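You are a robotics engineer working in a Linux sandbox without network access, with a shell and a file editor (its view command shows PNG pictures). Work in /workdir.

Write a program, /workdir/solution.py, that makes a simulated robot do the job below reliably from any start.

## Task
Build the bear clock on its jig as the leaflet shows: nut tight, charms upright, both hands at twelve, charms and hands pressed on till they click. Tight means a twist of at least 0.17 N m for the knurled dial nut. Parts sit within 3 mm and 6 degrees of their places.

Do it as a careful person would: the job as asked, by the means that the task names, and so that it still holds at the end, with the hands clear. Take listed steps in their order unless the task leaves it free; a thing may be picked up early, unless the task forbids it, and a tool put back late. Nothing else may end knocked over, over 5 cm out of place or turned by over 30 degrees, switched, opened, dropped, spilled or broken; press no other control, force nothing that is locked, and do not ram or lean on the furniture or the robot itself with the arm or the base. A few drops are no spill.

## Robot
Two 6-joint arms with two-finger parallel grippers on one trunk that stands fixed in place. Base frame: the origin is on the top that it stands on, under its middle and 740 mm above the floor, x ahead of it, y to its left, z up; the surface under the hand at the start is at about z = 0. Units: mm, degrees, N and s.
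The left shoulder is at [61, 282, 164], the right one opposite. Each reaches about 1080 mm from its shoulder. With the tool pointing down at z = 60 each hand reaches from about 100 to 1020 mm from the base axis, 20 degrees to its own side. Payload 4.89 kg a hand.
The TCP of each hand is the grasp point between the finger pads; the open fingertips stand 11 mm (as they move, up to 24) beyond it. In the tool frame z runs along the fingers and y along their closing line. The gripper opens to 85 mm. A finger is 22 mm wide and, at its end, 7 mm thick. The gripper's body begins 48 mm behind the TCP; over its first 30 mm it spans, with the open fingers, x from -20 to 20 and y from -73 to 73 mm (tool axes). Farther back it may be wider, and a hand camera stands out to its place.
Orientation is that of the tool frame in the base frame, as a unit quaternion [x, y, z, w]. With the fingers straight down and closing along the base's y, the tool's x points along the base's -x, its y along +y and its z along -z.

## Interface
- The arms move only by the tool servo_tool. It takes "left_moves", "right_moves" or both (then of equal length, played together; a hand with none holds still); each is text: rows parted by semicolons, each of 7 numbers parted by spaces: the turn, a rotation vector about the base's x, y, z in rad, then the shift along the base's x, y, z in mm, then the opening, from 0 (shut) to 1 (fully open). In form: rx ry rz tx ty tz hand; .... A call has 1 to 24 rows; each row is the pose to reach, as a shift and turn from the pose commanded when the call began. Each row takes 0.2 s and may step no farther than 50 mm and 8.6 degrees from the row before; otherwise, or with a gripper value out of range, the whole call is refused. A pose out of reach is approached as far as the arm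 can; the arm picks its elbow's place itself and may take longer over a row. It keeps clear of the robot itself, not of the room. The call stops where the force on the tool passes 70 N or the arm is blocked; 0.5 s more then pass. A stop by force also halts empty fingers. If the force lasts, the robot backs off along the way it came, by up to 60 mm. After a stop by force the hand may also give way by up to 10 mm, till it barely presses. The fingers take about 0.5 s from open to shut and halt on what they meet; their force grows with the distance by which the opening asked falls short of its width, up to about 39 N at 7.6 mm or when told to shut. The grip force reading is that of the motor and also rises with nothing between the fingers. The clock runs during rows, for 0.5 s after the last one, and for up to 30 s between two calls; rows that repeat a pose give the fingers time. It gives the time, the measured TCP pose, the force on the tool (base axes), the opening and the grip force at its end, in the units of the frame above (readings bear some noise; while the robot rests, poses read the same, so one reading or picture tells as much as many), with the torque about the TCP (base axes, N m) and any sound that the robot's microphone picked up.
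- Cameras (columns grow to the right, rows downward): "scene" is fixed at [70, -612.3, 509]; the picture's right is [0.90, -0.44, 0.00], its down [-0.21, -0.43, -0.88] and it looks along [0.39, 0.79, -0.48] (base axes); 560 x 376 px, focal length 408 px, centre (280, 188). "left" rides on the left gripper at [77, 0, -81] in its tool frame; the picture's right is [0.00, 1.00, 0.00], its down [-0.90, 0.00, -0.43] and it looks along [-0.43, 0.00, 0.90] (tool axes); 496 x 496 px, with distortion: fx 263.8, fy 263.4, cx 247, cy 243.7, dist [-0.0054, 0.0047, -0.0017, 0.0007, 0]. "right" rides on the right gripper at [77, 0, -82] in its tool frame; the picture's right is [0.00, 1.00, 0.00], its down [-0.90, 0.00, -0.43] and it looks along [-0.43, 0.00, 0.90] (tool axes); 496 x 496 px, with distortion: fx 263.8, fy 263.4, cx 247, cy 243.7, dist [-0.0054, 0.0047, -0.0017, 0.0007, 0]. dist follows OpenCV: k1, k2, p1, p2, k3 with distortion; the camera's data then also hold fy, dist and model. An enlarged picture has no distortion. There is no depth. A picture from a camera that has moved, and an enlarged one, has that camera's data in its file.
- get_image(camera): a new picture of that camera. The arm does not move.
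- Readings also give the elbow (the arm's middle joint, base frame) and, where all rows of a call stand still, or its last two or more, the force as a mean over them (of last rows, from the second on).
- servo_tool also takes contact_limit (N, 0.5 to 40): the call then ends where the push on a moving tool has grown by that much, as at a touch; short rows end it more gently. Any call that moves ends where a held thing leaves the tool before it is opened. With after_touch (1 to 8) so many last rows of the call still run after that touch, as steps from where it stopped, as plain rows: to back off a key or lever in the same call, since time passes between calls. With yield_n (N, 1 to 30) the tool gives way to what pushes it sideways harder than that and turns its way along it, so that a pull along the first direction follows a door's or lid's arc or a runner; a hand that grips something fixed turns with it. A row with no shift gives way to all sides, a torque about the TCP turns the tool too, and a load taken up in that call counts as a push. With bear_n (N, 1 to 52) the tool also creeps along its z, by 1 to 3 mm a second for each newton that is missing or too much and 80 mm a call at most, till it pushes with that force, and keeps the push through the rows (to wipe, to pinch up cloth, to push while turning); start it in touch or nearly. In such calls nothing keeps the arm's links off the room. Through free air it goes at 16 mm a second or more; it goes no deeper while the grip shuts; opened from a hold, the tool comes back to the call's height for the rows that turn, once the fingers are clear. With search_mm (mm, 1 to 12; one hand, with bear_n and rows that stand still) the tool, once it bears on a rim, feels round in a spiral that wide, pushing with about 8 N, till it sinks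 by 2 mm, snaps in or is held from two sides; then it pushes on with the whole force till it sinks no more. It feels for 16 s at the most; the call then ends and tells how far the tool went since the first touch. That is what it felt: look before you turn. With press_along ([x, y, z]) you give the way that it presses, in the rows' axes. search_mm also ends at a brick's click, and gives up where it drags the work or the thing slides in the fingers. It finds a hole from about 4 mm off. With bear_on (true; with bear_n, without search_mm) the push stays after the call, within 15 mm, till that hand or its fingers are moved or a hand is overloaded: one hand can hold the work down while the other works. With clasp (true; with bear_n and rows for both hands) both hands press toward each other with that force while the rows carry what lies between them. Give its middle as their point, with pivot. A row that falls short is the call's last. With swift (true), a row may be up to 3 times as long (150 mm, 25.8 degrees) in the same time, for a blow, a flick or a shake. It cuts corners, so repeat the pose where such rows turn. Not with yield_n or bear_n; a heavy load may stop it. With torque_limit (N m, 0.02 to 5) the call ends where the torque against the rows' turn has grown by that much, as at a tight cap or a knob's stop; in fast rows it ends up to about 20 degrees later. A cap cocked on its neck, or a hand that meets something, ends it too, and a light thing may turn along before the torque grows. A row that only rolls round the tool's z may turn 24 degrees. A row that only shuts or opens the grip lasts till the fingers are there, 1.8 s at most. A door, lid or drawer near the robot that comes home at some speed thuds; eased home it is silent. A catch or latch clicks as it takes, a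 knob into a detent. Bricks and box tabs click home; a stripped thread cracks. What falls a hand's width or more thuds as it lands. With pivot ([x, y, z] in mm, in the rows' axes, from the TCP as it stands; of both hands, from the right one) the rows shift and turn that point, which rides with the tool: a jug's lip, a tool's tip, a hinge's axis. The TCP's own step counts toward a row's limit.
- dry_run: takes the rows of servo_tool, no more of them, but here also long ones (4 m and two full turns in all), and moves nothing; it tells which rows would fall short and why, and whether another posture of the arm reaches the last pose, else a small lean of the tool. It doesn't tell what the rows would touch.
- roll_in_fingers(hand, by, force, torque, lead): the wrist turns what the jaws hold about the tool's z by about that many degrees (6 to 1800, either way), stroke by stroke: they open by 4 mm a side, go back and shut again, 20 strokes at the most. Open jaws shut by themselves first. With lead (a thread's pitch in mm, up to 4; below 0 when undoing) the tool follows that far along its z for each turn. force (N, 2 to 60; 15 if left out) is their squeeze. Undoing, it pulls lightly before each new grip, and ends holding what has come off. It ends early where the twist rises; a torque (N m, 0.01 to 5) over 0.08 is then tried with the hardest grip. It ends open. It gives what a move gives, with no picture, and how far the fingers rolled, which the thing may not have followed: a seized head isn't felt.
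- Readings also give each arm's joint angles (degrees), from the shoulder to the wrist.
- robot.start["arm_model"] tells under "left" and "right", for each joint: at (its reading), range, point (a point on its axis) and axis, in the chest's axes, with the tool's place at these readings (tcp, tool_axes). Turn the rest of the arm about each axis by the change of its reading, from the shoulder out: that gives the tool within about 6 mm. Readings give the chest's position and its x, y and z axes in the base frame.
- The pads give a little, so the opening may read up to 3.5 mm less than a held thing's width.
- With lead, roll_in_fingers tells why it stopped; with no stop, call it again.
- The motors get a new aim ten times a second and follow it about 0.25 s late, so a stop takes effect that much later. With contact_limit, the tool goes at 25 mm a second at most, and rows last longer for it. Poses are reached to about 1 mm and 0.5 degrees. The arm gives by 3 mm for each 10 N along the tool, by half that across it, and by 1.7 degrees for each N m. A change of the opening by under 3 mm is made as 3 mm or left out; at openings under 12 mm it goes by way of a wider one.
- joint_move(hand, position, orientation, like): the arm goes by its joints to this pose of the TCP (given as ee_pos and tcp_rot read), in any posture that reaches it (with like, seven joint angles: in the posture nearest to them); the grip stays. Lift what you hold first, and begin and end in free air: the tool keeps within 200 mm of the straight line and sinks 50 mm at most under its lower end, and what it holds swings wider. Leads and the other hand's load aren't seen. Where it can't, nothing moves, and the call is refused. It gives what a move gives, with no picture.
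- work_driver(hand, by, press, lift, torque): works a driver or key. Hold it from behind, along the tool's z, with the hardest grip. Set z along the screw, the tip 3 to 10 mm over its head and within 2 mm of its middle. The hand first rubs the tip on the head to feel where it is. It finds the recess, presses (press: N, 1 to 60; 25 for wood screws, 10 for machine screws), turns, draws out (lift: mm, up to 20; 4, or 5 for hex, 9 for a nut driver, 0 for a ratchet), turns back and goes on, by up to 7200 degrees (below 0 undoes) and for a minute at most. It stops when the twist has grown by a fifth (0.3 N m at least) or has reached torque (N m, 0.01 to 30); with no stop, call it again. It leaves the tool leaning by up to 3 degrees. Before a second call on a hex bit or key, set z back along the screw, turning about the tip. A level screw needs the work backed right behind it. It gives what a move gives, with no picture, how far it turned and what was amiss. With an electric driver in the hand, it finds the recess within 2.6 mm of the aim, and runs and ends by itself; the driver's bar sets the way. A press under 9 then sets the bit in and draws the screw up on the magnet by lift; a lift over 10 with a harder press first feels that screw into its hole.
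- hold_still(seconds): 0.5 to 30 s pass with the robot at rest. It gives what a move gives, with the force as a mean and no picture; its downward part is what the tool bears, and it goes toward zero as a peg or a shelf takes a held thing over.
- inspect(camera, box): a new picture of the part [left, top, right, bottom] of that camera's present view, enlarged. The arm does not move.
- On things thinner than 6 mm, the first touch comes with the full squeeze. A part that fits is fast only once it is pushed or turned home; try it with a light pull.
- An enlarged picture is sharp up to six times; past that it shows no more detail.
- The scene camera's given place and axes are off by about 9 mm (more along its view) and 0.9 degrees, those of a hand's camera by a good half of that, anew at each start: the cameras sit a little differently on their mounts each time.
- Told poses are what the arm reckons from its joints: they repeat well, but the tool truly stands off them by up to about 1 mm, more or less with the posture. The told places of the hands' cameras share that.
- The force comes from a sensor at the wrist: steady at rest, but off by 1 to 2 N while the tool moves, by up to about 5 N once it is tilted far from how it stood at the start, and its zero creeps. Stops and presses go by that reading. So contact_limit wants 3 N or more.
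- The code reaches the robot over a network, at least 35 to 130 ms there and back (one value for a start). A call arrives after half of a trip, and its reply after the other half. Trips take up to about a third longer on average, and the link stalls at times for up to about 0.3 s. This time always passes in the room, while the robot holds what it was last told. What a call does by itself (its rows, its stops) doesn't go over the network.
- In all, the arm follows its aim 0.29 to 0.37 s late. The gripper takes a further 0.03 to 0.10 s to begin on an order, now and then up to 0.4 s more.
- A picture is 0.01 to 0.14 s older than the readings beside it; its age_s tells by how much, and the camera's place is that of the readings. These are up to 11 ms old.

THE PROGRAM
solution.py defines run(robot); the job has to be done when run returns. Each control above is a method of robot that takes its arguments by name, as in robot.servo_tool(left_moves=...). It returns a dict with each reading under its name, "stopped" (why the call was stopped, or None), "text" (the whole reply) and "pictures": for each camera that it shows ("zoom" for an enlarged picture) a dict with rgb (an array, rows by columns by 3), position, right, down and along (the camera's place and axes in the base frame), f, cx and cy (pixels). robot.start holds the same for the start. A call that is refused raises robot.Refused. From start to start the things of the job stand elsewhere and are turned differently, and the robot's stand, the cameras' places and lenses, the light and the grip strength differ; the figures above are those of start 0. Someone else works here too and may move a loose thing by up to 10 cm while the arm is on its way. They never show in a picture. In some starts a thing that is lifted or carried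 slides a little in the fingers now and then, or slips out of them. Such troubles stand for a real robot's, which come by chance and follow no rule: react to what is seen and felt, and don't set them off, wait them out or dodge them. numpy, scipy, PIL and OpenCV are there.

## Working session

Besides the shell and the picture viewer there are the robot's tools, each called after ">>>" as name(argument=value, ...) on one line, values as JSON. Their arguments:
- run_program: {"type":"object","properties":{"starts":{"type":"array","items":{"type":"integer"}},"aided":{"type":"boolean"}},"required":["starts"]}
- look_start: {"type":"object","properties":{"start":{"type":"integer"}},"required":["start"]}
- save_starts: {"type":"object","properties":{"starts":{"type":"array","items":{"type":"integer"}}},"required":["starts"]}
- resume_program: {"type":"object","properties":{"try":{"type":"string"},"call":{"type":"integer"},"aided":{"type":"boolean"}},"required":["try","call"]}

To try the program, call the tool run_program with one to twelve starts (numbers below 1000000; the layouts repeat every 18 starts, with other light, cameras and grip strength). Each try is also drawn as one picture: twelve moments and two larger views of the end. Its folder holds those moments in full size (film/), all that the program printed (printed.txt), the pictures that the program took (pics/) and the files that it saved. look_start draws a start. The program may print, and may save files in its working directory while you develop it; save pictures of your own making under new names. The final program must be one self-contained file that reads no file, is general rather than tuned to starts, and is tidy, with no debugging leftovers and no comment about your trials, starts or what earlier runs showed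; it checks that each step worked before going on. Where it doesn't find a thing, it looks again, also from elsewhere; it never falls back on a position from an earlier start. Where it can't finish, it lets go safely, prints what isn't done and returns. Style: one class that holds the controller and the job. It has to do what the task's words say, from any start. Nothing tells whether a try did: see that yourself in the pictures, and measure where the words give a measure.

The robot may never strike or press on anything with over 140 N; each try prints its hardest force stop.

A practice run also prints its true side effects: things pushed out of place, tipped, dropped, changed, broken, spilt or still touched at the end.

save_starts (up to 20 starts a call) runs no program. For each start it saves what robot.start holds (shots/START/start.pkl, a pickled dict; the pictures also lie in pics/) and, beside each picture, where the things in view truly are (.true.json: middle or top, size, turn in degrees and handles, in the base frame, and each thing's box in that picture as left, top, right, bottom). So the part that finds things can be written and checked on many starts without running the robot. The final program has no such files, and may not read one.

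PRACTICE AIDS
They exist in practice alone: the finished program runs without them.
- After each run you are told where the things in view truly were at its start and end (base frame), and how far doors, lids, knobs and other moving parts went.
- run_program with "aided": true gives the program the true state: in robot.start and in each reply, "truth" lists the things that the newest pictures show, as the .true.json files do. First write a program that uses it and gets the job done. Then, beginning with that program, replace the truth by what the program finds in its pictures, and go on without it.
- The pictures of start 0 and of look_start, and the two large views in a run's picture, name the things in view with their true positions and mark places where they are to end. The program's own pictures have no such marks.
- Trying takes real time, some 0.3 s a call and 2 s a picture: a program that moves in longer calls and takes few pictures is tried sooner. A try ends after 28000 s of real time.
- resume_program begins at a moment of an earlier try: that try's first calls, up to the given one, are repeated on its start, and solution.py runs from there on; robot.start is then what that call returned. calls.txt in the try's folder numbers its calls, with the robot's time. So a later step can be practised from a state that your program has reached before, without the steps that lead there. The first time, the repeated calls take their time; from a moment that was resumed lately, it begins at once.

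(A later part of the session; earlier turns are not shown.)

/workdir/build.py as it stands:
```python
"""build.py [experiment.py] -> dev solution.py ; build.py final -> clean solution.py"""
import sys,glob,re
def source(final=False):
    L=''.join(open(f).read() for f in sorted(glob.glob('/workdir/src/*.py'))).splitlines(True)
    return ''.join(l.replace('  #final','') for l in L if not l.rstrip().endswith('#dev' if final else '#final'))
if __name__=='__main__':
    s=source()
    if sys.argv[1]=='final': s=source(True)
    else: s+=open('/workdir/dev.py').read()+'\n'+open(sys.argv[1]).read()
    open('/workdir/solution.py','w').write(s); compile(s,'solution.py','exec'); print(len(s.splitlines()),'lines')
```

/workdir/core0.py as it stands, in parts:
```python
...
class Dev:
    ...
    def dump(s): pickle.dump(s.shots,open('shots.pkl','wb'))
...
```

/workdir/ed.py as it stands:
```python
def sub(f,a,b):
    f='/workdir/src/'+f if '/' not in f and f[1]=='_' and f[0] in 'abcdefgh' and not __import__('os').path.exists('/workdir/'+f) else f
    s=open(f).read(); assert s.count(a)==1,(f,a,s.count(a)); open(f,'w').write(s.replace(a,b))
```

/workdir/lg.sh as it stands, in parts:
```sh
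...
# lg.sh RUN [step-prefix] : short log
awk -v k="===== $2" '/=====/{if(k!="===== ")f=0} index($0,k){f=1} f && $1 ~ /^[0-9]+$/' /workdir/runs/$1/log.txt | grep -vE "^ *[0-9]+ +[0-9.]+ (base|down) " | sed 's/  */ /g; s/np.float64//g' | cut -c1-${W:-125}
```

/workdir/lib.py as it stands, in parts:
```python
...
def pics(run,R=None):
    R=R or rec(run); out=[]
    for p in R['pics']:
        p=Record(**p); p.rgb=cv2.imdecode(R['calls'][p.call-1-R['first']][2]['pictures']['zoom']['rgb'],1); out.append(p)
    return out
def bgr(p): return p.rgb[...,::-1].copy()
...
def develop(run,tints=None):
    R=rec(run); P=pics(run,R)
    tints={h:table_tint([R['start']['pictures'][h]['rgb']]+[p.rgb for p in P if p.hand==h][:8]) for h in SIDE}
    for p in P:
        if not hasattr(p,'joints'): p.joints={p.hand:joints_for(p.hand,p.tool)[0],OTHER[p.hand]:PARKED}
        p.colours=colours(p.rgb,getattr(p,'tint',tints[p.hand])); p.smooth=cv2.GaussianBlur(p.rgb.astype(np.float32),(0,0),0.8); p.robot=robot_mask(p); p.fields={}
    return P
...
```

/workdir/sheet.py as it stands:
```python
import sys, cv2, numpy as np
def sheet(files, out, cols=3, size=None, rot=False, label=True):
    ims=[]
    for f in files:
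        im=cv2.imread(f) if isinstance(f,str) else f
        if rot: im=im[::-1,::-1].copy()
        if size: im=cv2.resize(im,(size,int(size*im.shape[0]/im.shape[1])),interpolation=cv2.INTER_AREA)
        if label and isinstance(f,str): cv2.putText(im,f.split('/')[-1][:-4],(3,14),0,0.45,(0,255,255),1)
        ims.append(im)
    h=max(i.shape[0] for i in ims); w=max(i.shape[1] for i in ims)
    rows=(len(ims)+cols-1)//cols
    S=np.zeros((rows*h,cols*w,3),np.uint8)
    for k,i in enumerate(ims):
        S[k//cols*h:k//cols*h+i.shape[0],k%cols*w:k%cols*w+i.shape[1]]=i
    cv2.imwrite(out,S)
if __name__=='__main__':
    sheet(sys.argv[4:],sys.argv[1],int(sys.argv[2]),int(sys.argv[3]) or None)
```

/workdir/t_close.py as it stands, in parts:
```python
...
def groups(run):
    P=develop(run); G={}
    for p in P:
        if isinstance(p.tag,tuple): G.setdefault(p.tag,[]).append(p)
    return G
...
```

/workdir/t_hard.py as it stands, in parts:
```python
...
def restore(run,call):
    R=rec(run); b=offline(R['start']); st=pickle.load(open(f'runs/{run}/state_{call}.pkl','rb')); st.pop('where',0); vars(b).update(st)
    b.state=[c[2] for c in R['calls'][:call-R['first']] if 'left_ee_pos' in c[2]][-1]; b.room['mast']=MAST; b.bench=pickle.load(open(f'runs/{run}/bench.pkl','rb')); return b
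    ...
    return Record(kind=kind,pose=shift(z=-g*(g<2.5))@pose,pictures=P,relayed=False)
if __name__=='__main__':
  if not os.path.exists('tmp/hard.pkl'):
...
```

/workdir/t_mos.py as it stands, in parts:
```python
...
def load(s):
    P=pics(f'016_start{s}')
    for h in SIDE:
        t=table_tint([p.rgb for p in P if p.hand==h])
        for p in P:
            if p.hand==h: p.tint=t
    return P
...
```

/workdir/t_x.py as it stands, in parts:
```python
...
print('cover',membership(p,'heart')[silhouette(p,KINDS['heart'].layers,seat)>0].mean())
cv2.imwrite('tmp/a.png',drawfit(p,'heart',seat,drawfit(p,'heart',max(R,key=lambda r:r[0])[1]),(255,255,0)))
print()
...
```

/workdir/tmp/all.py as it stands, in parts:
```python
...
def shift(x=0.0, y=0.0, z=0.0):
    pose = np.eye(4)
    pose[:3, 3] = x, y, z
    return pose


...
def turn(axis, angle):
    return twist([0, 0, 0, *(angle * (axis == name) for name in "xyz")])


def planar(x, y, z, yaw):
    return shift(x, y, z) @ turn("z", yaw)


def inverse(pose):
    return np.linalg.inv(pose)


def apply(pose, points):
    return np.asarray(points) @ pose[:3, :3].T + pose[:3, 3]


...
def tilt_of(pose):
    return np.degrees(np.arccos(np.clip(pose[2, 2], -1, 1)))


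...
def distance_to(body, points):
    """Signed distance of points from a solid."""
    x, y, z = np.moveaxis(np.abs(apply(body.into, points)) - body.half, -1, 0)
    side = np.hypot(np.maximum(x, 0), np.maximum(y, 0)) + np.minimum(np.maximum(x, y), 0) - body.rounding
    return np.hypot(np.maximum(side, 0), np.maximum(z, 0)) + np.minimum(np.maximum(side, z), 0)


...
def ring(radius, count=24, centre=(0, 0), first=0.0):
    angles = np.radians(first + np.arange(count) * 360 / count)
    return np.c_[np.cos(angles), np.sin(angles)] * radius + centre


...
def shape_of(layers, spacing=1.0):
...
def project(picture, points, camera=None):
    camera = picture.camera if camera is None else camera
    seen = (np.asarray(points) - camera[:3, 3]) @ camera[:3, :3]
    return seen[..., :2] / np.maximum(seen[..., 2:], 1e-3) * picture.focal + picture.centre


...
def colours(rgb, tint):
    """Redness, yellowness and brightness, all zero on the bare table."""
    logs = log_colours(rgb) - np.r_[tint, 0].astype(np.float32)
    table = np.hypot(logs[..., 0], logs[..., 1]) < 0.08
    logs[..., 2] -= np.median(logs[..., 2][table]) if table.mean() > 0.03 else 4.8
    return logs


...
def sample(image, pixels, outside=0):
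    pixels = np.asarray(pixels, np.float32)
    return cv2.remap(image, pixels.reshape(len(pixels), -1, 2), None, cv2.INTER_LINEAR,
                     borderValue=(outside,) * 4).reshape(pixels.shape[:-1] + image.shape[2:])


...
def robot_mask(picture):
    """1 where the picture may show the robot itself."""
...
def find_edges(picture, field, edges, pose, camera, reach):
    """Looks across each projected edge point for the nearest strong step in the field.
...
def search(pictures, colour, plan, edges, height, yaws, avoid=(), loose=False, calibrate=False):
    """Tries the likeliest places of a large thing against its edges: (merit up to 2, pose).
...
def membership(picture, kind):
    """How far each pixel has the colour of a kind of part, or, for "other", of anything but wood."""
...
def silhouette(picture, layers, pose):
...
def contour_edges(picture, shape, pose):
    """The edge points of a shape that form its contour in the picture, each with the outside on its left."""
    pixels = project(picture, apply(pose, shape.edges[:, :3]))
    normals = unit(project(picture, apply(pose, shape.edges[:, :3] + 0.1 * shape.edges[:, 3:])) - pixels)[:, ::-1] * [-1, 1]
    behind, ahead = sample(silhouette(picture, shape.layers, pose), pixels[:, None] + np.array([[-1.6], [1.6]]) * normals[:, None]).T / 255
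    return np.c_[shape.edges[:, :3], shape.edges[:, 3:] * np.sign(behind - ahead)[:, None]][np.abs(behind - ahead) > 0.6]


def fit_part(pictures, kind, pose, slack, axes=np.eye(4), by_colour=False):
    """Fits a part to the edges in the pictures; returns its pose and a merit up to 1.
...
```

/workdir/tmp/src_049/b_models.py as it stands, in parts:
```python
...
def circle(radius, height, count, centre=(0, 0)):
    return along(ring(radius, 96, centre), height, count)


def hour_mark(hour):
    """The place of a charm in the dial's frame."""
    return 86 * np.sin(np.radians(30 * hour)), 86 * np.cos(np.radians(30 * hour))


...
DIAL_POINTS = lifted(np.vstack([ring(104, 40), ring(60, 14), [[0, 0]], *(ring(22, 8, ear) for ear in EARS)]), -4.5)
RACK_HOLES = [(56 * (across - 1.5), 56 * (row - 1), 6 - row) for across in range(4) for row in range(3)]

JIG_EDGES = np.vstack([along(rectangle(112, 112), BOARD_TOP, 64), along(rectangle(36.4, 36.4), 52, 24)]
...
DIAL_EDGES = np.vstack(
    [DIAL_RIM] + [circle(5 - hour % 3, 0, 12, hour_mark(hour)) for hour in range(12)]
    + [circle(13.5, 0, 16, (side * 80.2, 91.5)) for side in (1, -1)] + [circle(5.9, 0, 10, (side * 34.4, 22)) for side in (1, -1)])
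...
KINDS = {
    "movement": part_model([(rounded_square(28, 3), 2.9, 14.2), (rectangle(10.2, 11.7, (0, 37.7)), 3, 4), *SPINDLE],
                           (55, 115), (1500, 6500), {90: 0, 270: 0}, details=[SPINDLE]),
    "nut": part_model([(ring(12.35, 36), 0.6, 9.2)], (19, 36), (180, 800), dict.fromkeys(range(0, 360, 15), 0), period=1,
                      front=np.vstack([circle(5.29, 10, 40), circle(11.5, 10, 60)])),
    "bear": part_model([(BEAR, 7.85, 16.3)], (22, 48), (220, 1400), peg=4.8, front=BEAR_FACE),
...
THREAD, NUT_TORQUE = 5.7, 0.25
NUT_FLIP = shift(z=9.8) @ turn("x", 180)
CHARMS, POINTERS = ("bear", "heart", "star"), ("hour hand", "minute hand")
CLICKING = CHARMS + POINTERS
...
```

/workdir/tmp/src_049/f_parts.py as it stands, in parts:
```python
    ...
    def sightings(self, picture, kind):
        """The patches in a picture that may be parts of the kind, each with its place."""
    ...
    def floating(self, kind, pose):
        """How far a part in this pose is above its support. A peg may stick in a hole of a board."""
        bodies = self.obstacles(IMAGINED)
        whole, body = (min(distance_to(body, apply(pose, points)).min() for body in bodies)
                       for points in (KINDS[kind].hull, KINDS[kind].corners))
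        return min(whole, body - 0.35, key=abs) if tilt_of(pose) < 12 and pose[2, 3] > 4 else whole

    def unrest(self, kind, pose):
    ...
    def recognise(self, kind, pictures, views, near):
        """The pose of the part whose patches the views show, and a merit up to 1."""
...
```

```bash
cd /workdir; export OMP_NUM_THREADS=1; python3 - <<'E'
from ed import sub
sub('/workdir/src/f_parts.py','''        whole, body = (min(distance_to(body, apply(pose, points)).min() for body in bodies)
                       for points in (KINDS[kind].hull, KINDS[kind].corners))
        return min(whole, body - 0.35, key=abs) if tilt_of(pose) < 12 and pose[2, 3] > 4 else whole
''','''        whole, without_peg = (min(distance_to(body, apply(pose, points)).min() for body in bodies)
                              for points in (KINDS[kind].hull, KINDS[kind].corners))
        boards = [(self.dial, DIAL_HOLES)] + [(self.rack, RACK_HOLES)] * (self.rack is not None)
        at_hole = any(np.linalg.norm(holes[:, :2] - (inverse(board) @ pose)[:2, 3], axis=1).min() < 5 for board, holes in boards)
        return min(whole, without_peg - 0.35, key=abs) if tilt_of(pose) < 12 and at_hole else whole
''')
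sub('/workdir/src/b_models.py','''RACK_HOLES = [(56 * (across - 1.5), 56 * (row - 1), 6 - row) for across in range(4) for row in range(3)]
''','''DIAL_HOLES = np.array([(*hour_mark(hour), 5 - hour % 3) for hour in range(12)])
RACK_HOLES = np.array([(56 * (across - 1.5), 56 * (row - 1), 6 - row) for across in range(4) for row in range(3)])
''')
sub('/workdir/src/b_models.py','''[circle(5 - hour % 3, 0, 12, hour_mark(hour)) for hour in range(12)]''','''[circle(r, 0, 12, (x, y)) for x, y, r in DIAL_HOLES]''')
sub('/workdir/src/b_models.py','''NUT_FLIP = shift(z=9.8) @ turn("x", 180)
''','''NUT_FLIP, CHARM_FLIP = shift(z=9.8) @ turn("x", 180), shift(z=24.15) @ turn("y", 180)
''')
E
cat > t_flip.py <<'E'
from t_hard import *
import re
out=[]
for d in sorted(sum([glob.glob(f'runs/{r}') for r in sys.argv[2:]],[])):
    run=d[5:]; L=[l.split() for l in open(d+'/log.txt')]; A=develop(run); st=None
    for l in L:
        if len(l)>3 and l[2]=='=====': st=int(l[0]); b=None
        if len(l)>3 and l[2]=='examined' and l[3] in CHARMS and 'tilt' in ' '.join(l):
            call,kind=int(l[0]),l[3]
            if b is None: b=restore(run,st); b.note=lambda *a:None
            if not b.mounted: continue
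            P=[p for p in A if p.call<=call][-2:]; views=[]
            for p in P:
                s=sorted(b.sightings(p,kind),key=lambda s:np.linalg.norm(s.place-p.target)); views+=[(p,s[0].outline)] if s else []
            if not views: continue
            pose,m=b.recognise(kind,P,views,P[-1].target)
            if pose is None or m<.4: continue
            r=[fit_part(P,kind,g,(50,50,50,8,8,40),by_colour=True) for g in (pose,pose@CHARM_FLIP)]
            out.append((run,call,kind,m,[(round(x[1],2),round(b.floating(kind,x[0]),1),round(tilt_of(x[0]))) for x in r],pose))
pickle.dump(out,open(sys.argv[1],'wb'))
E
(timeout 560 python3 t_flip.py tmp/f1.pkl '050_start11[2478]' '050_start109' & timeout 560 python3 t_flip.py tmp/f2.pkl '050_start12[0123]' '049_start143' '049_start137'; wait); python3 - <<'E'
import pickle
O=pickle.load(open('/workdir/tmp/f1.pkl','rb'))+pickle.load(open('/workdir/tmp/f2.pkl','rb')); print(len(O))
for run,call,kind,m,r,p in O:
    if r[1][0]>r[0][0]-0.1 or abs(r[0][1])>2.5 or r[0][2]>100: print(run[4:],call,kind,round(m,2),*[tuple(map(float,x)) for x in r])
E
```

```text
Traceback (most recent call last):
  File "<stdin>", line 2, in <module>
FileNotFoundError: [Errno 2] No such file or directory: '/workdir/tmp/f1.pkl'
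```

```bash
cd /workdir; export OMP_NUM_THREADS=1; cat >> lib.py <<'E'
def dev1(p):
    p.colours=colours(p.rgb,p.tint); p.smooth=cv2.GaussianBlur(p.rgb.astype(np.float32),(0,0),0.8); p.robot=robot_mask(p); p.fields={}; return p
E
cat > t_flip.py <<'E'
from t_hard import *
import re
cv2.setNumThreads(1)
for d in sorted(sum([glob.glob(f'runs/{r}') for r in sys.argv[1:]],[])):
    run=d[5:]; A=pics(run); st=None
    for line in open(d+'/log.txt'):
        l=line.split()
        if len(l)>3 and l[2]=='=====': st=int(l[0]); b=None
        m=re.search(r"'\((\S+) (\S+) (\S+) yaw (\S+) tilt (\S+)\)'",line)
        if len(l)>3 and l[2]=='examined' and l[3] in CHARMS and m and float(m[5])<6:
            call,kind=int(l[0]),l[3]; x=list(map(float,m.groups())); pose=planar(*x[:4])
            if b is None: b=restore(run,st); b.note=lambda *a:None
            if not b.mounted: continue
            P=[dev1(p) for p in [p for p in A if p.call<=call][-2:]]
            r=[fit_part(P,kind,g,(50,50,50,8,8,40),by_colour=True) for g in (pose,pose@CHARM_FLIP)]
            print(run[4:],call,kind,*['%.2f %.1f %.0f'%(x[1],b.floating(kind,x[0]),tilt_of(x[0])) for x in r],round(pose[2,3]),flush=True)
E
time (timeout 400 python3 t_flip.py '050_start11[2478]' '050_start109' > tmp/f1.txt & timeout 400 python3 t_flip.py '050_start12[0123]' '049_start143' '049_start137' > tmp/f2.txt; wait); cat tmp/f1.txt tmp/f2.txt | wc -l; cat tmp/f1.txt tmp/f2.txt | awk '$7>$4-0.1 || $5>2.5 || $5<-2.5'
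```

```text
192
start109 549 heart 0.81 -7.6 0 0.66 -0.6 177 -8
start109 596 heart 0.82 -7.7 1 0.66 -0.5 177 -8
start114 367 bear 0.60 -0.1 0 0.69 -0.7 178 64
start114 440 bear 0.58 -1.8 1 0.63 -0.4 178 65
start114 443 bear 0.57 -2.0 3 0.69 -0.5 177 65
start114 839 star 0.73 -6.3 1 0.65 -5.2 179 -6
start114 856 star 0.70 -6.5 0 0.62 -5.4 177 -6
start114 878 star 0.72 -6.2 0 0.63 -4.7 178 -6
start114 900 star 0.75 -6.4 0 0.63 -5.2 176 -6
start114 922 star 0.72 -6.3 0 0.64 -4.9 178 -6
start114 944 star 0.64 -6.2 1 0.64 -4.5 177 -6
start114 966 star 0.77 -6.1 0 0.63 -5.6 179 -6
start114 988 star 0.76 -6.2 0 0.66 -6.0 179 -6
start114 1010 star 0.78 -6.2 0 0.65 -6.0 179 -6
start114 1032 star 0.79 -6.4 0 0.60 -6.1 178 -6
start114 1056 star 0.71 -6.0 1 0.65 1.2 178 -6
start117 570 heart 0.82 -6.4 0 0.73 0.8 178 -6
start137 422 heart 0.62 -1.5 4 0.54 -1.4 175 6
start143 563 star 0.62 -7.2 0 0.55 0.2 179 -7
start143 580 star 0.74 -6.7 0 0.64 0.6 179 -7
start143 602 star 0.75 -6.4 0 0.63 1.0 179 -6
start143 624 star 0.73 -6.8 0 0.59 0.5 179 -7
start143 688 star 0.69 -6.9 0 0.58 0.6 179 -7
start120 456 heart 0.26 -0.2 4 0.21 7.3 177 0
start122 710 star 0.71 -6.6 0 0.62 0.5 178 -7
start122 806 star 0.75 -7.1 0 0.64 -0.0 178 -7
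start122 826 star 0.64 -6.6 1 0.56 0.4 178 -7
start122 848 star 0.68 -6.9 0 0.59 -0.2 177 -7
start122 873 star 0.68 -6.8 1 0.62 0.1 177 -7
start122 929 star 0.69 -7.0 1 0.63 -0.0 177 -7
start122 952 star 0.73 -6.8 1 0.61 0.4 178 -7
start122 974 star 0.70 -6.9 1 0.57 0.2 178 -7
start122 996 star 0.71 -6.7 0 0.57 0.6 178 -7
start122 1060 star 0.75 -6.8 0 0.61 0.6 179 -7
start122 1082 star 0.70 -6.8 1 0.59 0.2 177 -7
start122 1104 star 0.69 -6.3 0 0.58 0.9 178 -6
start122 1126 star 0.73 -6.5 1 0.60 0.5 177 -6
start122 1148 star 0.73 -7.0 1 0.60 -0.0 177 -7
start122 1170 star 0.69 -6.6 1 0.59 0.3 177 -7
start122 1192 star 0.73 -6.7 1 0.59 0.6 178 -7
start122 1214 star 0.72 -7.0 1 0.57 0.4 178 -7
start122 1236 star 0.73 -6.9 1 0.57 0.4 178 -7
start122 1258 star 0.69 -6.8 1 0.57 0.5 178 -7
start122 1280 star 0.73 -6.8 1 0.62 0.4 178 -7
start122 1302 star 0.72 -6.3 1 0.61 1.1 179 -6
start123 324 bear 0.15 -0.9 3 0.15 5.9 179 0
start123 336 bear 0.15 6.8 5 0.15 8.8 173 0
real	0m22.689s
user	0m37.542s
sys	0m4.623s
```

```bash
cd /workdir; export OMP_NUM_THREADS=1; for a in "049_start143 525 565" "050_start122 665 712" "050_start109 528 625"; do set -- $a; echo $1; awk -v a=$2 -v b=$3 '$1>=a && $1<=b' runs/$1/log.txt | grep -E "examined|set down|DROP|grip|shut|=====" | sed 's/  */ /g; s/np.float64//g' | cut -c1-120; done; sed -n '/^def find_edges/,/^def printed/p;/^def membership/,/^def blobs/p;/^def silhouette/,/^def fit_part/p' src/c_vision.py
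```

```text
049_start143
 527 992.2 ===== star at 2
 533 1002.1 examined star [430.58 257.72 10.82] 2 0.56 ('(437.6 272.0 14.2 yaw 48.3 tilt 92.9)', (0.3))
 536 1007.5 examined star [436.1 260.6 11.64] 3 0.53 ('(437.8 272.0 14.2 yaw 47.6 tilt 92.8)', (0.3))
 536 1007.5 grip left False cost 18.37 dir 180 pitch -30.0 own 5.55
 545 1024.0 shut 29.3 29.14
 550 1037.5 set down [500. 280.33 0. ] short 0 lean -27.64 drop 0.84
 560 1050.8 examined star [508.92 289.06 10.93] 2 0.56 ('(506.8 286.8 17.5 yaw 162.2 tilt 176.9)', (0.5))
 563 1057.2 examined star [508.57 287.41 10.65] 3 0.65 ('(507.0 287.2 -6.7 yaw 30.0 tilt 0.0)', (-6.7))
 563 1057.2 grip left True cost -18.65 dir -72 pitch 0.0 own 0.9
050_start122
 665 1156.7 examined star [437.84 2.11 11.98] 3 0.54 ('(438.6 1.6 17.6 yaw -33.0 tilt 177.2)', (0.6))
 665 1156.7 grip left False cost 25.0 dir 108 pitch -110.0 own 5.55
 673 1169.6 shut 28.1 29.14
 678 1180.4 set down [440. 18.99 0. ] short 80 lean -115.29 drop 0.0
 688 1193.5 examined star [445.14 16.51 10.29] 2 0.68 ('(441.0 1.8 14.2 yaw 82.5 tilt 91.3)', (0.7))
 688 1193.5 grip left False cost 11.96 dir 180 pitch 90.0 own 0.0
 696 1204.1 shut 28.1 29.14
 700 1211.7 set down [440. -1.01 0. ] short 20 lean 82.8 drop 0.0
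 710 1226.3 examined star [436.33 -5.03 11.74] 2 0.7 ('(436.8 -7.5 -6.6 yaw 25.6 tilt 0.0)', (-6.6))
 710 1226.3 grip left True cost -18.37 dir 0 pitch 0.0 own 0.9
050_start109
 535 945.2 shut 27.6 29.01
 539 952.4 set down [540. 100.31 0. ] short 20 lean 80.0 drop 0.0
 549 967.7 examined heart [536.28 107.14 10.28] 2 0.8 ('(540.2 102.2 -7.6 yaw 0.6 tilt 0.0)', (-7.6))
 549 967.7 grip right True cost -17.76 dir 0 pitch 0.0 own 1.75
 566 990.7 examined heart [162.8 -24.14 11.76] 2 0.83 ('(159.8 -25.8 -1.1 yaw -60.6 tilt 0.0)', (-1.1))
 566 990.7 grip right True cost 1.89 dir 132 pitch 0.0 own 1.75
 574 1000.6 shut 25.2 26.12
 590 1022.6 ===== heart at 10
 596 1032.5 examined heart [537.33 108.28 10.77] 2 0.83 ('(539.7 102.0 -7.6 yaw 0.4 tilt 0.0)', (-7.6))
 596 1032.5 grip right True cost 1.41 dir 54 pitch 0.0 own 0.9
 604 1045.1 shut 8.1 26.79
 618 1067.5 examined heart [535.9 109.18 10.37] 2 0.61 ('(538.1 102.5 16.7 yaw 157.9 tilt 176.6)', (-0.3))
 618 1067.5 grip right False cost 28.3 dir -108 pitch -130.0 own 8.05
def find_edges(picture, field, edges, pose, camera, reach):
    """Looks across each projected edge point for the nearest strong step in the field.

    In a field of one channel only a step from inside to outside counts. Returns the points in
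    view, the pixel found for each, the edge's normal there, and whether there was a step.
    """
    pixels = project(picture, apply(pose, edges[:, :3]), camera)
    tangents = unit(project(picture, apply(pose, edges[:, :3] + 0.1 * edges[:, 3:]), camera) - pixels)
    normals = tangents[:, ::-1] * [-1, 1]
    steps = np.arange(-int(reach) - 3, int(reach) + 4.0)
    lines = pixels[:, None] + steps[:, None] * normals[:, None]
    profile = sum(sample(field, lines + offset * tangents[:, None]) for offset in (-1.5, 0, 1.5)) / 3
    slope = profile[:, :-2] - profile[:, 2:]
    if field.ndim == 3:
        slope = np.linalg.norm(slope, axis=2) / np.clip(0.4 * profile.mean((1, 2)), 22, 50)[:, None]
    steps = steps[1:-1]
    peak = np.argmax((slope * np.exp(-0.5 * (steps / reach) ** 2))[:, 1:-1], 1) + 1
    before, at, after = (slope[np.arange(len(peak)), peak + k] for k in (-1, 0, 1))
    found = (at >= np.maximum(before, after)) & (at > 0.12)
    offsets = steps[peak] + found * 0.5 * (before - after) / np.minimum(before - 2 * at + after, -1e-6)
    free = sample(picture.robot, lines[:, [len(steps) // 2 - 2, len(steps) // 2 + 4]], 1).max(1) == 0
    return edges[free, :3], (pixels + normals * offsets[:, None])[free], normals[free], found[free]


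def fit_pose(pictures, pose, evidence, reaches, free=FREE, calibrate=False, slack=None):
    """Moves a model till its edges lie on those in the pictures.

    evidence(picture, pose) gives the field to search and the model's edges; reaches are the search
    widths (mm), round by round; free names the freedoms, in the model's frame, and slack how far
    they are expected to be off. With calibrate, the camera's error is fitted too. Of several
    pictures each may shift a little, as the arm does not quite stand where it reckons.
    Returns the pose, the share of the edge points that agree, and the camera's error.
    """
    change = np.zeros(12 + 2 * len(pictures))
    free = list(free) + list(range(6, 12)) * calibrate + list(range(12, len(change))) * (len(pictures) > 1)
    stiffness = np.r_[np.full(6, 1e3) if slack is None else slack, [10] * 3, [1] * 3, np.full(2 * len(pictures), 0.25)][free] ** -2.0

    def camera_of(index):
        return pictures[index].camera @ twist(change[6:12]) @ shift(*change[12 + 2 * index:14 + 2 * index])

    def misses(index, grain, points, pixels, normals):
        """How far points miss their edges, and how that changes with each freedom."""
        picture, model, camera = pictures[index], pose @ twist(change[:6]), camera_of(index)
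        seen = apply(inverse(camera) @ model, points)
        flat = seen[:, :2] / seen[:, 2:]
        pull = np.c_[normals, -(normals * flat).sum(1)] * picture.focal / seen[:, 2:]
        push = pull @ camera[:3, :3].T @ model[:3, :3]
        slopes = np.zeros((len(points), len(change)))
        slopes[:, :12] = np.c_[push, np.radians(np.cross(points, push)), -pull, -np.radians(np.cross(seen, pull))]
        slopes[:, 12 + 2 * index:14 + 2 * index] = -pull[:, :2]
        return np.c_[slopes[:, free], ((flat * picture.focal + picture.centre - pixels) * normals).sum(1)] / grain

    agreement = 0.0
    for reach in reaches:
        now, matches, count = pose @ twist(change[:6]), [], 0
        for index, picture in enumerate(pictures):
            scale = picture.focal / np.linalg.norm(now[:3, 3] - picture.camera[:3, 3])
            field, edges = evidence(picture, now)
            if len(edges):
                *match, found = find_edges(picture, field, edges, now, camera_of(index), max(2.0, reach * scale))
                matches.append((index, max(1.0, 0.3 * scale), *(part[found] for part in match)))
                count += len(found)
        if sum(len(match[2]) for match in matches) < 12:
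            return pose, 0.0, np.eye(4)
        for softness in (2.0, 1.4, 1.0, 1.0, 1.0):
            table = np.vstack([misses(*match) for match in matches])
            slopes, miss = table[:, :-1], table[:, -1]
            weighted = slopes.T / (1 + (miss / (softness * max(0.5, reach / 2))) ** 2)
            change[free] -= np.linalg.solve(weighted @ slopes + np.diag(stiffness), weighted @ miss + stiffness * change[free])
        agreement = (np.abs(miss) < 1.2).sum() / count
    return pose @ twist(change[:6]), agreement, twist(change[6:12])


def printed(edges):
def membership(picture, kind):
    """How far each pixel has the colour of a kind of part, or, for "other", of anything but wood."""
    red, yellow, bright = np.moveaxis(picture.colours, 2, 0)
    brown = ramp(red - 0.5 * yellow, 0.06, 0.15) * ramp(bright, -1.7, -1.2)
    shaded_brass = ramp(yellow - 1.2 * np.abs(red), 0.25, 0.4)
    shaded_pink = ramp(red - 2 * yellow, 0.35, 0.6) * ramp(red, 0.9, 0.7) * ramp(red, 0.1, 0.2)
    red, yellow = np.exp(red + 0.2) - 1, 1 - np.exp(-yellow - 0.25)
    brass = np.maximum(ramp(yellow - 0.9 * red, 0.22, 0.32), shaded_brass)
    grey = ramp(np.hypot(red, yellow), 0.19, 0.09)
    return {"bear": lambda: brown * ramp(yellow - 0.15 * red, 0.0, 0.04),
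            "heart": lambda: np.maximum(ramp(red, 0.08, 0.2) * ramp(-yellow - 0.1 * red, -0.04, 0.04), shaded_pink),
            "star": lambda: ramp(-red, 0.0, 0.1) * ramp(-yellow, 0.0, 0.12),
            "nut": lambda: brass,
            "minute hand": lambda: ramp(red, 0.3, 0.55) * ramp(np.abs(yellow / np.maximum(red, 0.1)), 0.2, 0.1),
            "hour hand": lambda: grey * ramp(bright, 0.35, 0.15),
            "movement": lambda: np.maximum(grey, brass),
            "other": lambda: np.max([brown, brass, grey, ramp(-red, 0.0, 0.1)], 0)}[kind]().astype(np.float32)


def blobs(picture, kind, depth):
def silhouette(picture, layers, pose):
    mask = np.zeros((PICTURE, PICTURE), np.uint8)
    for outline, *heights in layers:
        bottom, top = (project(picture, apply(pose, lifted(outline, z))) for z in heights)
        for face in [bottom, top, *np.stack([bottom, top, np.roll(top, 1, 0), np.roll(bottom, 1, 0)], 1)]:
            paint(mask, face, 255)
    return mask


def contour_edges(picture, shape, pose):
    """The edge points of a shape that form its contour in the picture, each with the outside on its left."""
    pixels = project(picture, apply(pose, shape.edges[:, :3]))
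    normals = unit(project(picture, apply(pose, shape.edges[:, :3] + 0.1 * shape.edges[:, 3:])) - pixels)[:, ::-1] * [-1, 1]
    behind, ahead = sample(silhouette(picture, shape.layers, pose), pixels[:, None] + np.array([[-1.6], [1.6]]) * normals[:, None]).T / 255
    return np.c_[shape.edges[:, :3], shape.edges[:, 3:] * np.sign(behind - ahead)[:, None]][np.abs(behind - ahead) > 0.6]


def fit_part(pictures, kind, pose, slack, axes=np.eye(4), by_colour=False):
```

```bash
cd /workdir; export OMP_NUM_THREADS=1; cat > t_peg.py <<'E'
from t_hard import *
import re
cv2.setNumThreads(1)
out=[]
for d in sorted(sum([glob.glob(f'runs/{r}') for r in sys.argv[2:]],[])):
    run=d[5:]; A=None; st=None; seen=[]
    for line in open(d+'/log.txt'):
        l=line.split()
        if len(l)>3 and l[2]=='=====': st=int(l[0]); b=None
        m=re.search(r"'\((\S+) (\S+) (\S+) yaw (\S+) tilt (\S+)\)', (?:np.float64\()?(-?[\d.]+)",line)
        if len(l)>3 and l[2]=='examined' and l[3] in CHARMS and m:
            call,kind=int(l[0]),l[3]; x=list(map(float,m.groups()))
            odd=x[4]>40 or x[5]<-4 or x[2]>40
            if not odd and (call%(9 if x[4]<6 else 2) or not run.startswith(('049','050'))): continue
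            if any(np.linalg.norm(np.subtract(x[:2],s))<8 for s in seen): continue
            if A is None: A=pics(run)
            if b is None: b=restore(run,st); b.note=lambda *a:None
            P=[dev1(p) for p in [p for p in A if p.call<=call][-2:]]; views=[]
            for p in P:
                s=sorted(b.sightings(p,kind),key=lambda s:np.linalg.norm(s.place-p.target)); views+=[(p,s[0].outline)] if s else []
            if not views: continue
            pose,mer=b.recognise(kind,P,views,P[-1].target)
            if pose is None or mer<.4: continue
            seen.append(x[:2])
            out.append(Record(run=run,st=st,call=call,kind=kind,merit=mer,pose=pose,P=[Record(**{k:v for k,v in vars(p).items() if k not in('colours','smooth','fields','robot')}) for p in P]))
            pickle.dump(out,open(sys.argv[1],'wb'))
print(len(out))
E
time (timeout 500 python3 t_peg.py tmp/p1.pkl '050_*' '043_*' & timeout 500 python3 t_peg.py tmp/p2.pkl '049_*' '048_*' '03[01]_*'; wait)
```

```text
62
79
real	1m20.643s
user	2m26.623s
sys	0m8.802s
```

```bash
cd /workdir; export OMP_NUM_THREADS=1; cat > t_peg2.py <<'E'
from t_hard import *
C=pickle.load(open('tmp/p1.pkl','rb'))+pickle.load(open('tmp/p2.pkl','rb'))
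PEG={'bear':4.8,'heart':3.8,'star':2.8}
def crop(p,c,size=52):
    u=project(p,apply(c.pose,KINDS[c.kind].middle)); s=p.focal/np.linalg.norm(c.pose[:3,3]-p.camera[:3,3]); k=150/(size*s)
    im=cv2.warpAffine(bgr(p),np.array([[k,0,75-k*u[0]],[0,k,75-k*u[1]]]),(150,150),flags=cv2.INTER_AREA)
    v=(project(p,c.pose[:3,3])-u)*k+75; cv2.circle(im,(int(v[0]),int(v[1])),2,(0,255,0),-1); return im
if __name__=='__main__':
    idx=[i for i,c in enumerate(C) if tilt_of(c.pose)>40]
    print([(i,C[i].kind[0],round(tilt_of(C[i].pose))) for i in idx], len(C))
    ims=[]
    for i in idx[:32]:
        im=np.hstack([crop(p,C[i]) for p in C[i].P]); cv2.putText(im,str(i),(2,14),0,.5,(255,255,255),1); ims.append(im)
    ims+=[ims[0]*0]*(-len(ims)%4)
    cv2.imwrite('tmp/a.png',np.vstack([np.hstack(ims[i:i+4]) for i in range(0,len(ims),4)]))
E
python3 t_peg2.py
```

```text
[(0, 'b', 42), (1, 'h', 47), (3, 'h', 44), (4, 'h', 43), (5, 's', 40), (7, 's', 88), (8, 's', 91), (14, 'h', 90), (15, 'h', 90), (17, 'h', 88), (20, 'b', 177), (22, 'b', 177), (23, 'b', 178), (24, 'b', 91), (25, 'b', 177), (26, 'b', 90), (44, 'h', 87), (45, 'h', 178), (50, 'h', 87), (51, 'h', 88), (62, 'h', 43), (64, 'b', 177), (65, 'b', 89), (69, 's', 88), (72, 's', 91), (81, 'b', 43), (82, 'h', 42), (83, 'h', 41), (85, 'h', 43), (86, 'b', 43), (87, 'h', 43), (88, 's', 89), (89, 'b', 42), (90, 'h', 46), (91, 'h', 43), (92, 'b', 42), (93, 'h', 41), (94, 'h', 43), (95, 'h', 42), (96, 'h', 44), (100, 'b', 41), (106, 'b', 42), (108, 'h', 47), (122, 'h', 43), (133, 'b', 42), (138, 's', 93)] 141
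```

View /workdir/tmp/a.png

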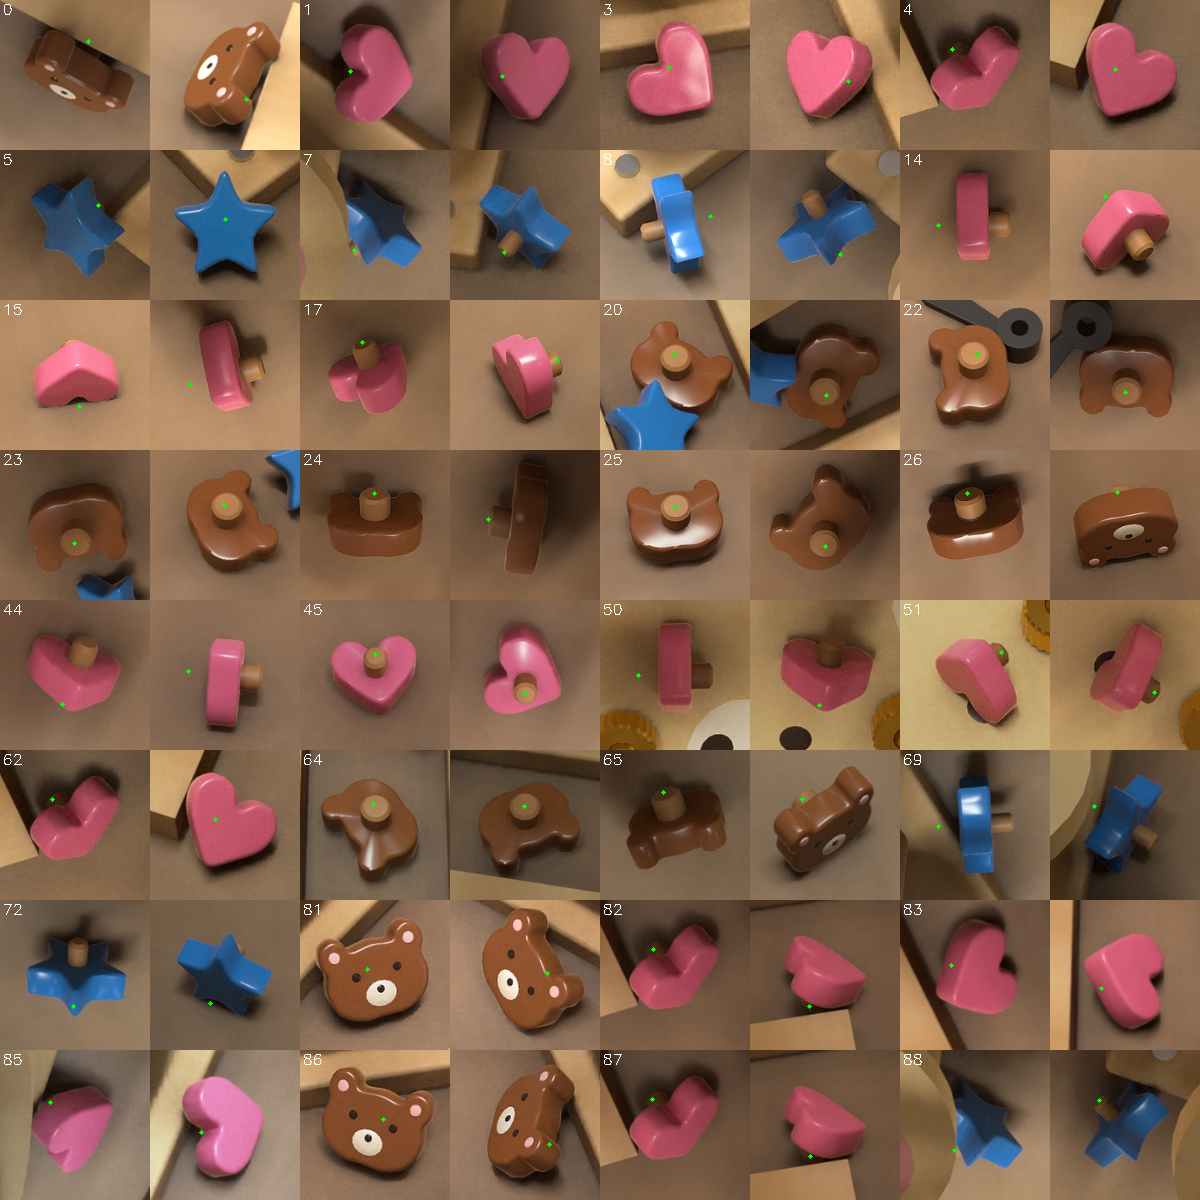

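```bash
cd /workdir; export OMP_NUM_THREADS=1; cat > t_peg3.py <<'E'
from t_peg2 import *
SH={k:shape_of([(ring(r,16),0.4,7.85)],0.7) for k,r in PEG.items()}
MUZ=[(ring(1,24)*[4.84,3.85]+[0,-4.22],16.3,17.25)]
def cues(P,kind,pose):
    m=KINDS[kind]; col=0; e=0; n=0
    for p in P:
        s=p.focal/np.linalg.norm(pose[:3,3]-p.camera[:3,3]); z=apply(inverse(pose),p.camera[:3,3])[2]
        body=silhouette(p,m.layers,pose); mem=membership(p,kind)
        mark=SH[kind].layers if z<8 and kind!='bear' else MUZ if z>16 and kind=='bear' else []
        if mark:
            reg=(silhouette(p,mark,pose)>0)&(body>0)&(p.robot==0); col+=(0.5-mem[reg]).sum()/s**2
        E=contour_edges(p,SH[kind],pose); E=E[E[:,2]<7]
        if z>8: E=E[sample(cv2.dilate(body,np.ones((5,5),np.uint8)),project(p,apply(pose,E[:,:3])))==0]
        if len(E):
            pts,pix,nor,found=find_edges(p,p.smooth,E,pose,p.camera,max(2,0.9*s))
            ok=found&(np.abs(((project(p,apply(pose,pts))-pix)*nor).sum(1))<0.6*s); e+=ok.sum(); n+=len(ok)
    return col,e,n
R=[]
for i,c in enumerate(C):
    P=[dev1(p) for p in c.P]
    r=[fit_part(P,c.kind,g,(50,50,50,8,8,40),by_colour=True) for g in (c.pose,c.pose@CHARM_FLIP)]
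    a,b=cues(P,c.kind,c.pose),cues(P,c.kind,c.pose@CHARM_FLIP)
    R.append((i,c.kind,tilt_of(c.pose),c.pose[2,3],r[0][1],r[1][1],a,b))
    c.P=None
pickle.dump(R,open('tmp/cues.pkl','wb'))
for i,k,t,z,m0,m1,a,b in R:
    if t>60 or z<-4 or a[0]-b[0]<8: print(i,k[0],'t%d z%d'%(t,z),'m %.2f %.2f'%(m0,m1),'col %.0f %.0f'%(a[0],b[0]),'e %d/%d %d/%d'%(*a[1:],*b[1:]))
for k in CHARMS:
    X=np.array([(a[0]-b[0],m0-m1,b[1]/max(b[2],1)) for i,kk,t,z,m0,m1,a,b in R if kk==k and t<60 and z>-4]); print(k,len(X),np.percentile(X,[0,10,50,90,100],axis=0).T.round(2).tolist())
E
python3 t_peg3.py
```

```text
6 h t0 z-6 m 0.76 0.67 col 0 38 e 1/1 86/104
7 s t88 z13 m 0.55 0.50 col 13 -15 e 46/61 20/56
8 s t90 z13 m 0.56 0.44 col 0 21 e 4/48 56/90
9 s t0 z-6 m 0.77 0.65 col 0 39 e 0/0 92/96
14 h t89 z11 m 0.70 0.52 col 0 18 e 7/60 79/106
15 h t89 z11 m 0.64 0.65 col -24 -0 e 5/83 28/57
16 h t0 z-7 m 0.80 0.67 col 0 39 e 0/0 82/102
17 h t88 z10 m 0.67 0.67 col 22 -17 e 43/71 13/47
20 b t177 z16 m 0.59 0.52 col 0 -6 e 50/113 0/0
22 b t176 z16 m 0.65 0.57 col 0 -13 e 56/114 0/0
23 b t177 z16 m 0.74 0.57 col 0 -24 e 71/99 0/0
24 b t90 z14 m 0.72 0.66 col 0 9 e 81/113 8/53
25 b t176 z17 m 0.73 0.63 col 0 36 e 70/108 0/0
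26 b t90 z15 m 0.72 0.60 col 22 4 e 45/66 13/62
35 s t0 z-6 m 0.72 0.64 col 0 40 e 0/0 76/93
36 s t0 z-5 m 0.71 0.65 col 0 42 e 0/0 88/100
43 h t0 z-6 m 0.81 0.72 col 0 37 e 0/0 78/99
44 h t86 z10 m 0.76 0.54 col 0 16 e 0/45 57/99
45 h t177 z16 m 0.76 0.79 col 52 0 e 75/94 0/0
50 h t86 z81 m 0.66 0.66 col 0 11 e 4/38 63/96
51 h t87 z80 m 0.77 0.60 col 0 -31 e 39/45 16/86
64 b t176 z17 m 0.70 0.58 col 0 54 e 71/106 0/0
65 b t88 z12 m 0.71 0.61 col 18 23 e 63/72 8/63
69 s t87 z13 m 0.58 0.50 col 0 14 e 7/61 46/93
70 s t0 z-6 m 0.69 0.61 col 0 36 e 0/0 66/100
71 s t0 z-6 m 0.71 0.63 col 0 34 e 0/0 68/95
72 s t91 z14 m 0.71 0.64 col -19 18 e 11/55 28/50
73 s t0 z-7 m 0.76 0.62 col 0 36 e 0/0 77/95
75 s t0 z-6 m 0.68 0.61 col 0 40 e 0/0 81/99
88 s t89 z13 m 0.50 0.45 col 11 -16 e 38/63 7/64
138 s t92 z14 m 0.56 0.50 col -18 -2 e 11/77 10/48
139 s t0 z-6 m 0.71 0.54 col 0 40 e 0/0 69/96
bear 44 [[10.67, 41.13, 69.72, 72.95, 75.56], [-0.12, 0.1, 0.16, 0.2, 0.24], [0.06, 0.08, 0.14, 0.24, 0.81]]
heart 37 [[46.85, 51.12, 74.04, 82.32, 85.78], [0.11, 0.14, 0.19, 0.22, 0.24], [0.0, 0.0, 0.02, 0.1, 0.22]]
star 28 [[34.72, 42.54, 50.44, 52.1, 54.24], [0.12, 0.13, 0.17, 0.19, 0.19], [0.0, 0.0, 0.03, 0.1, 0.25]]
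```

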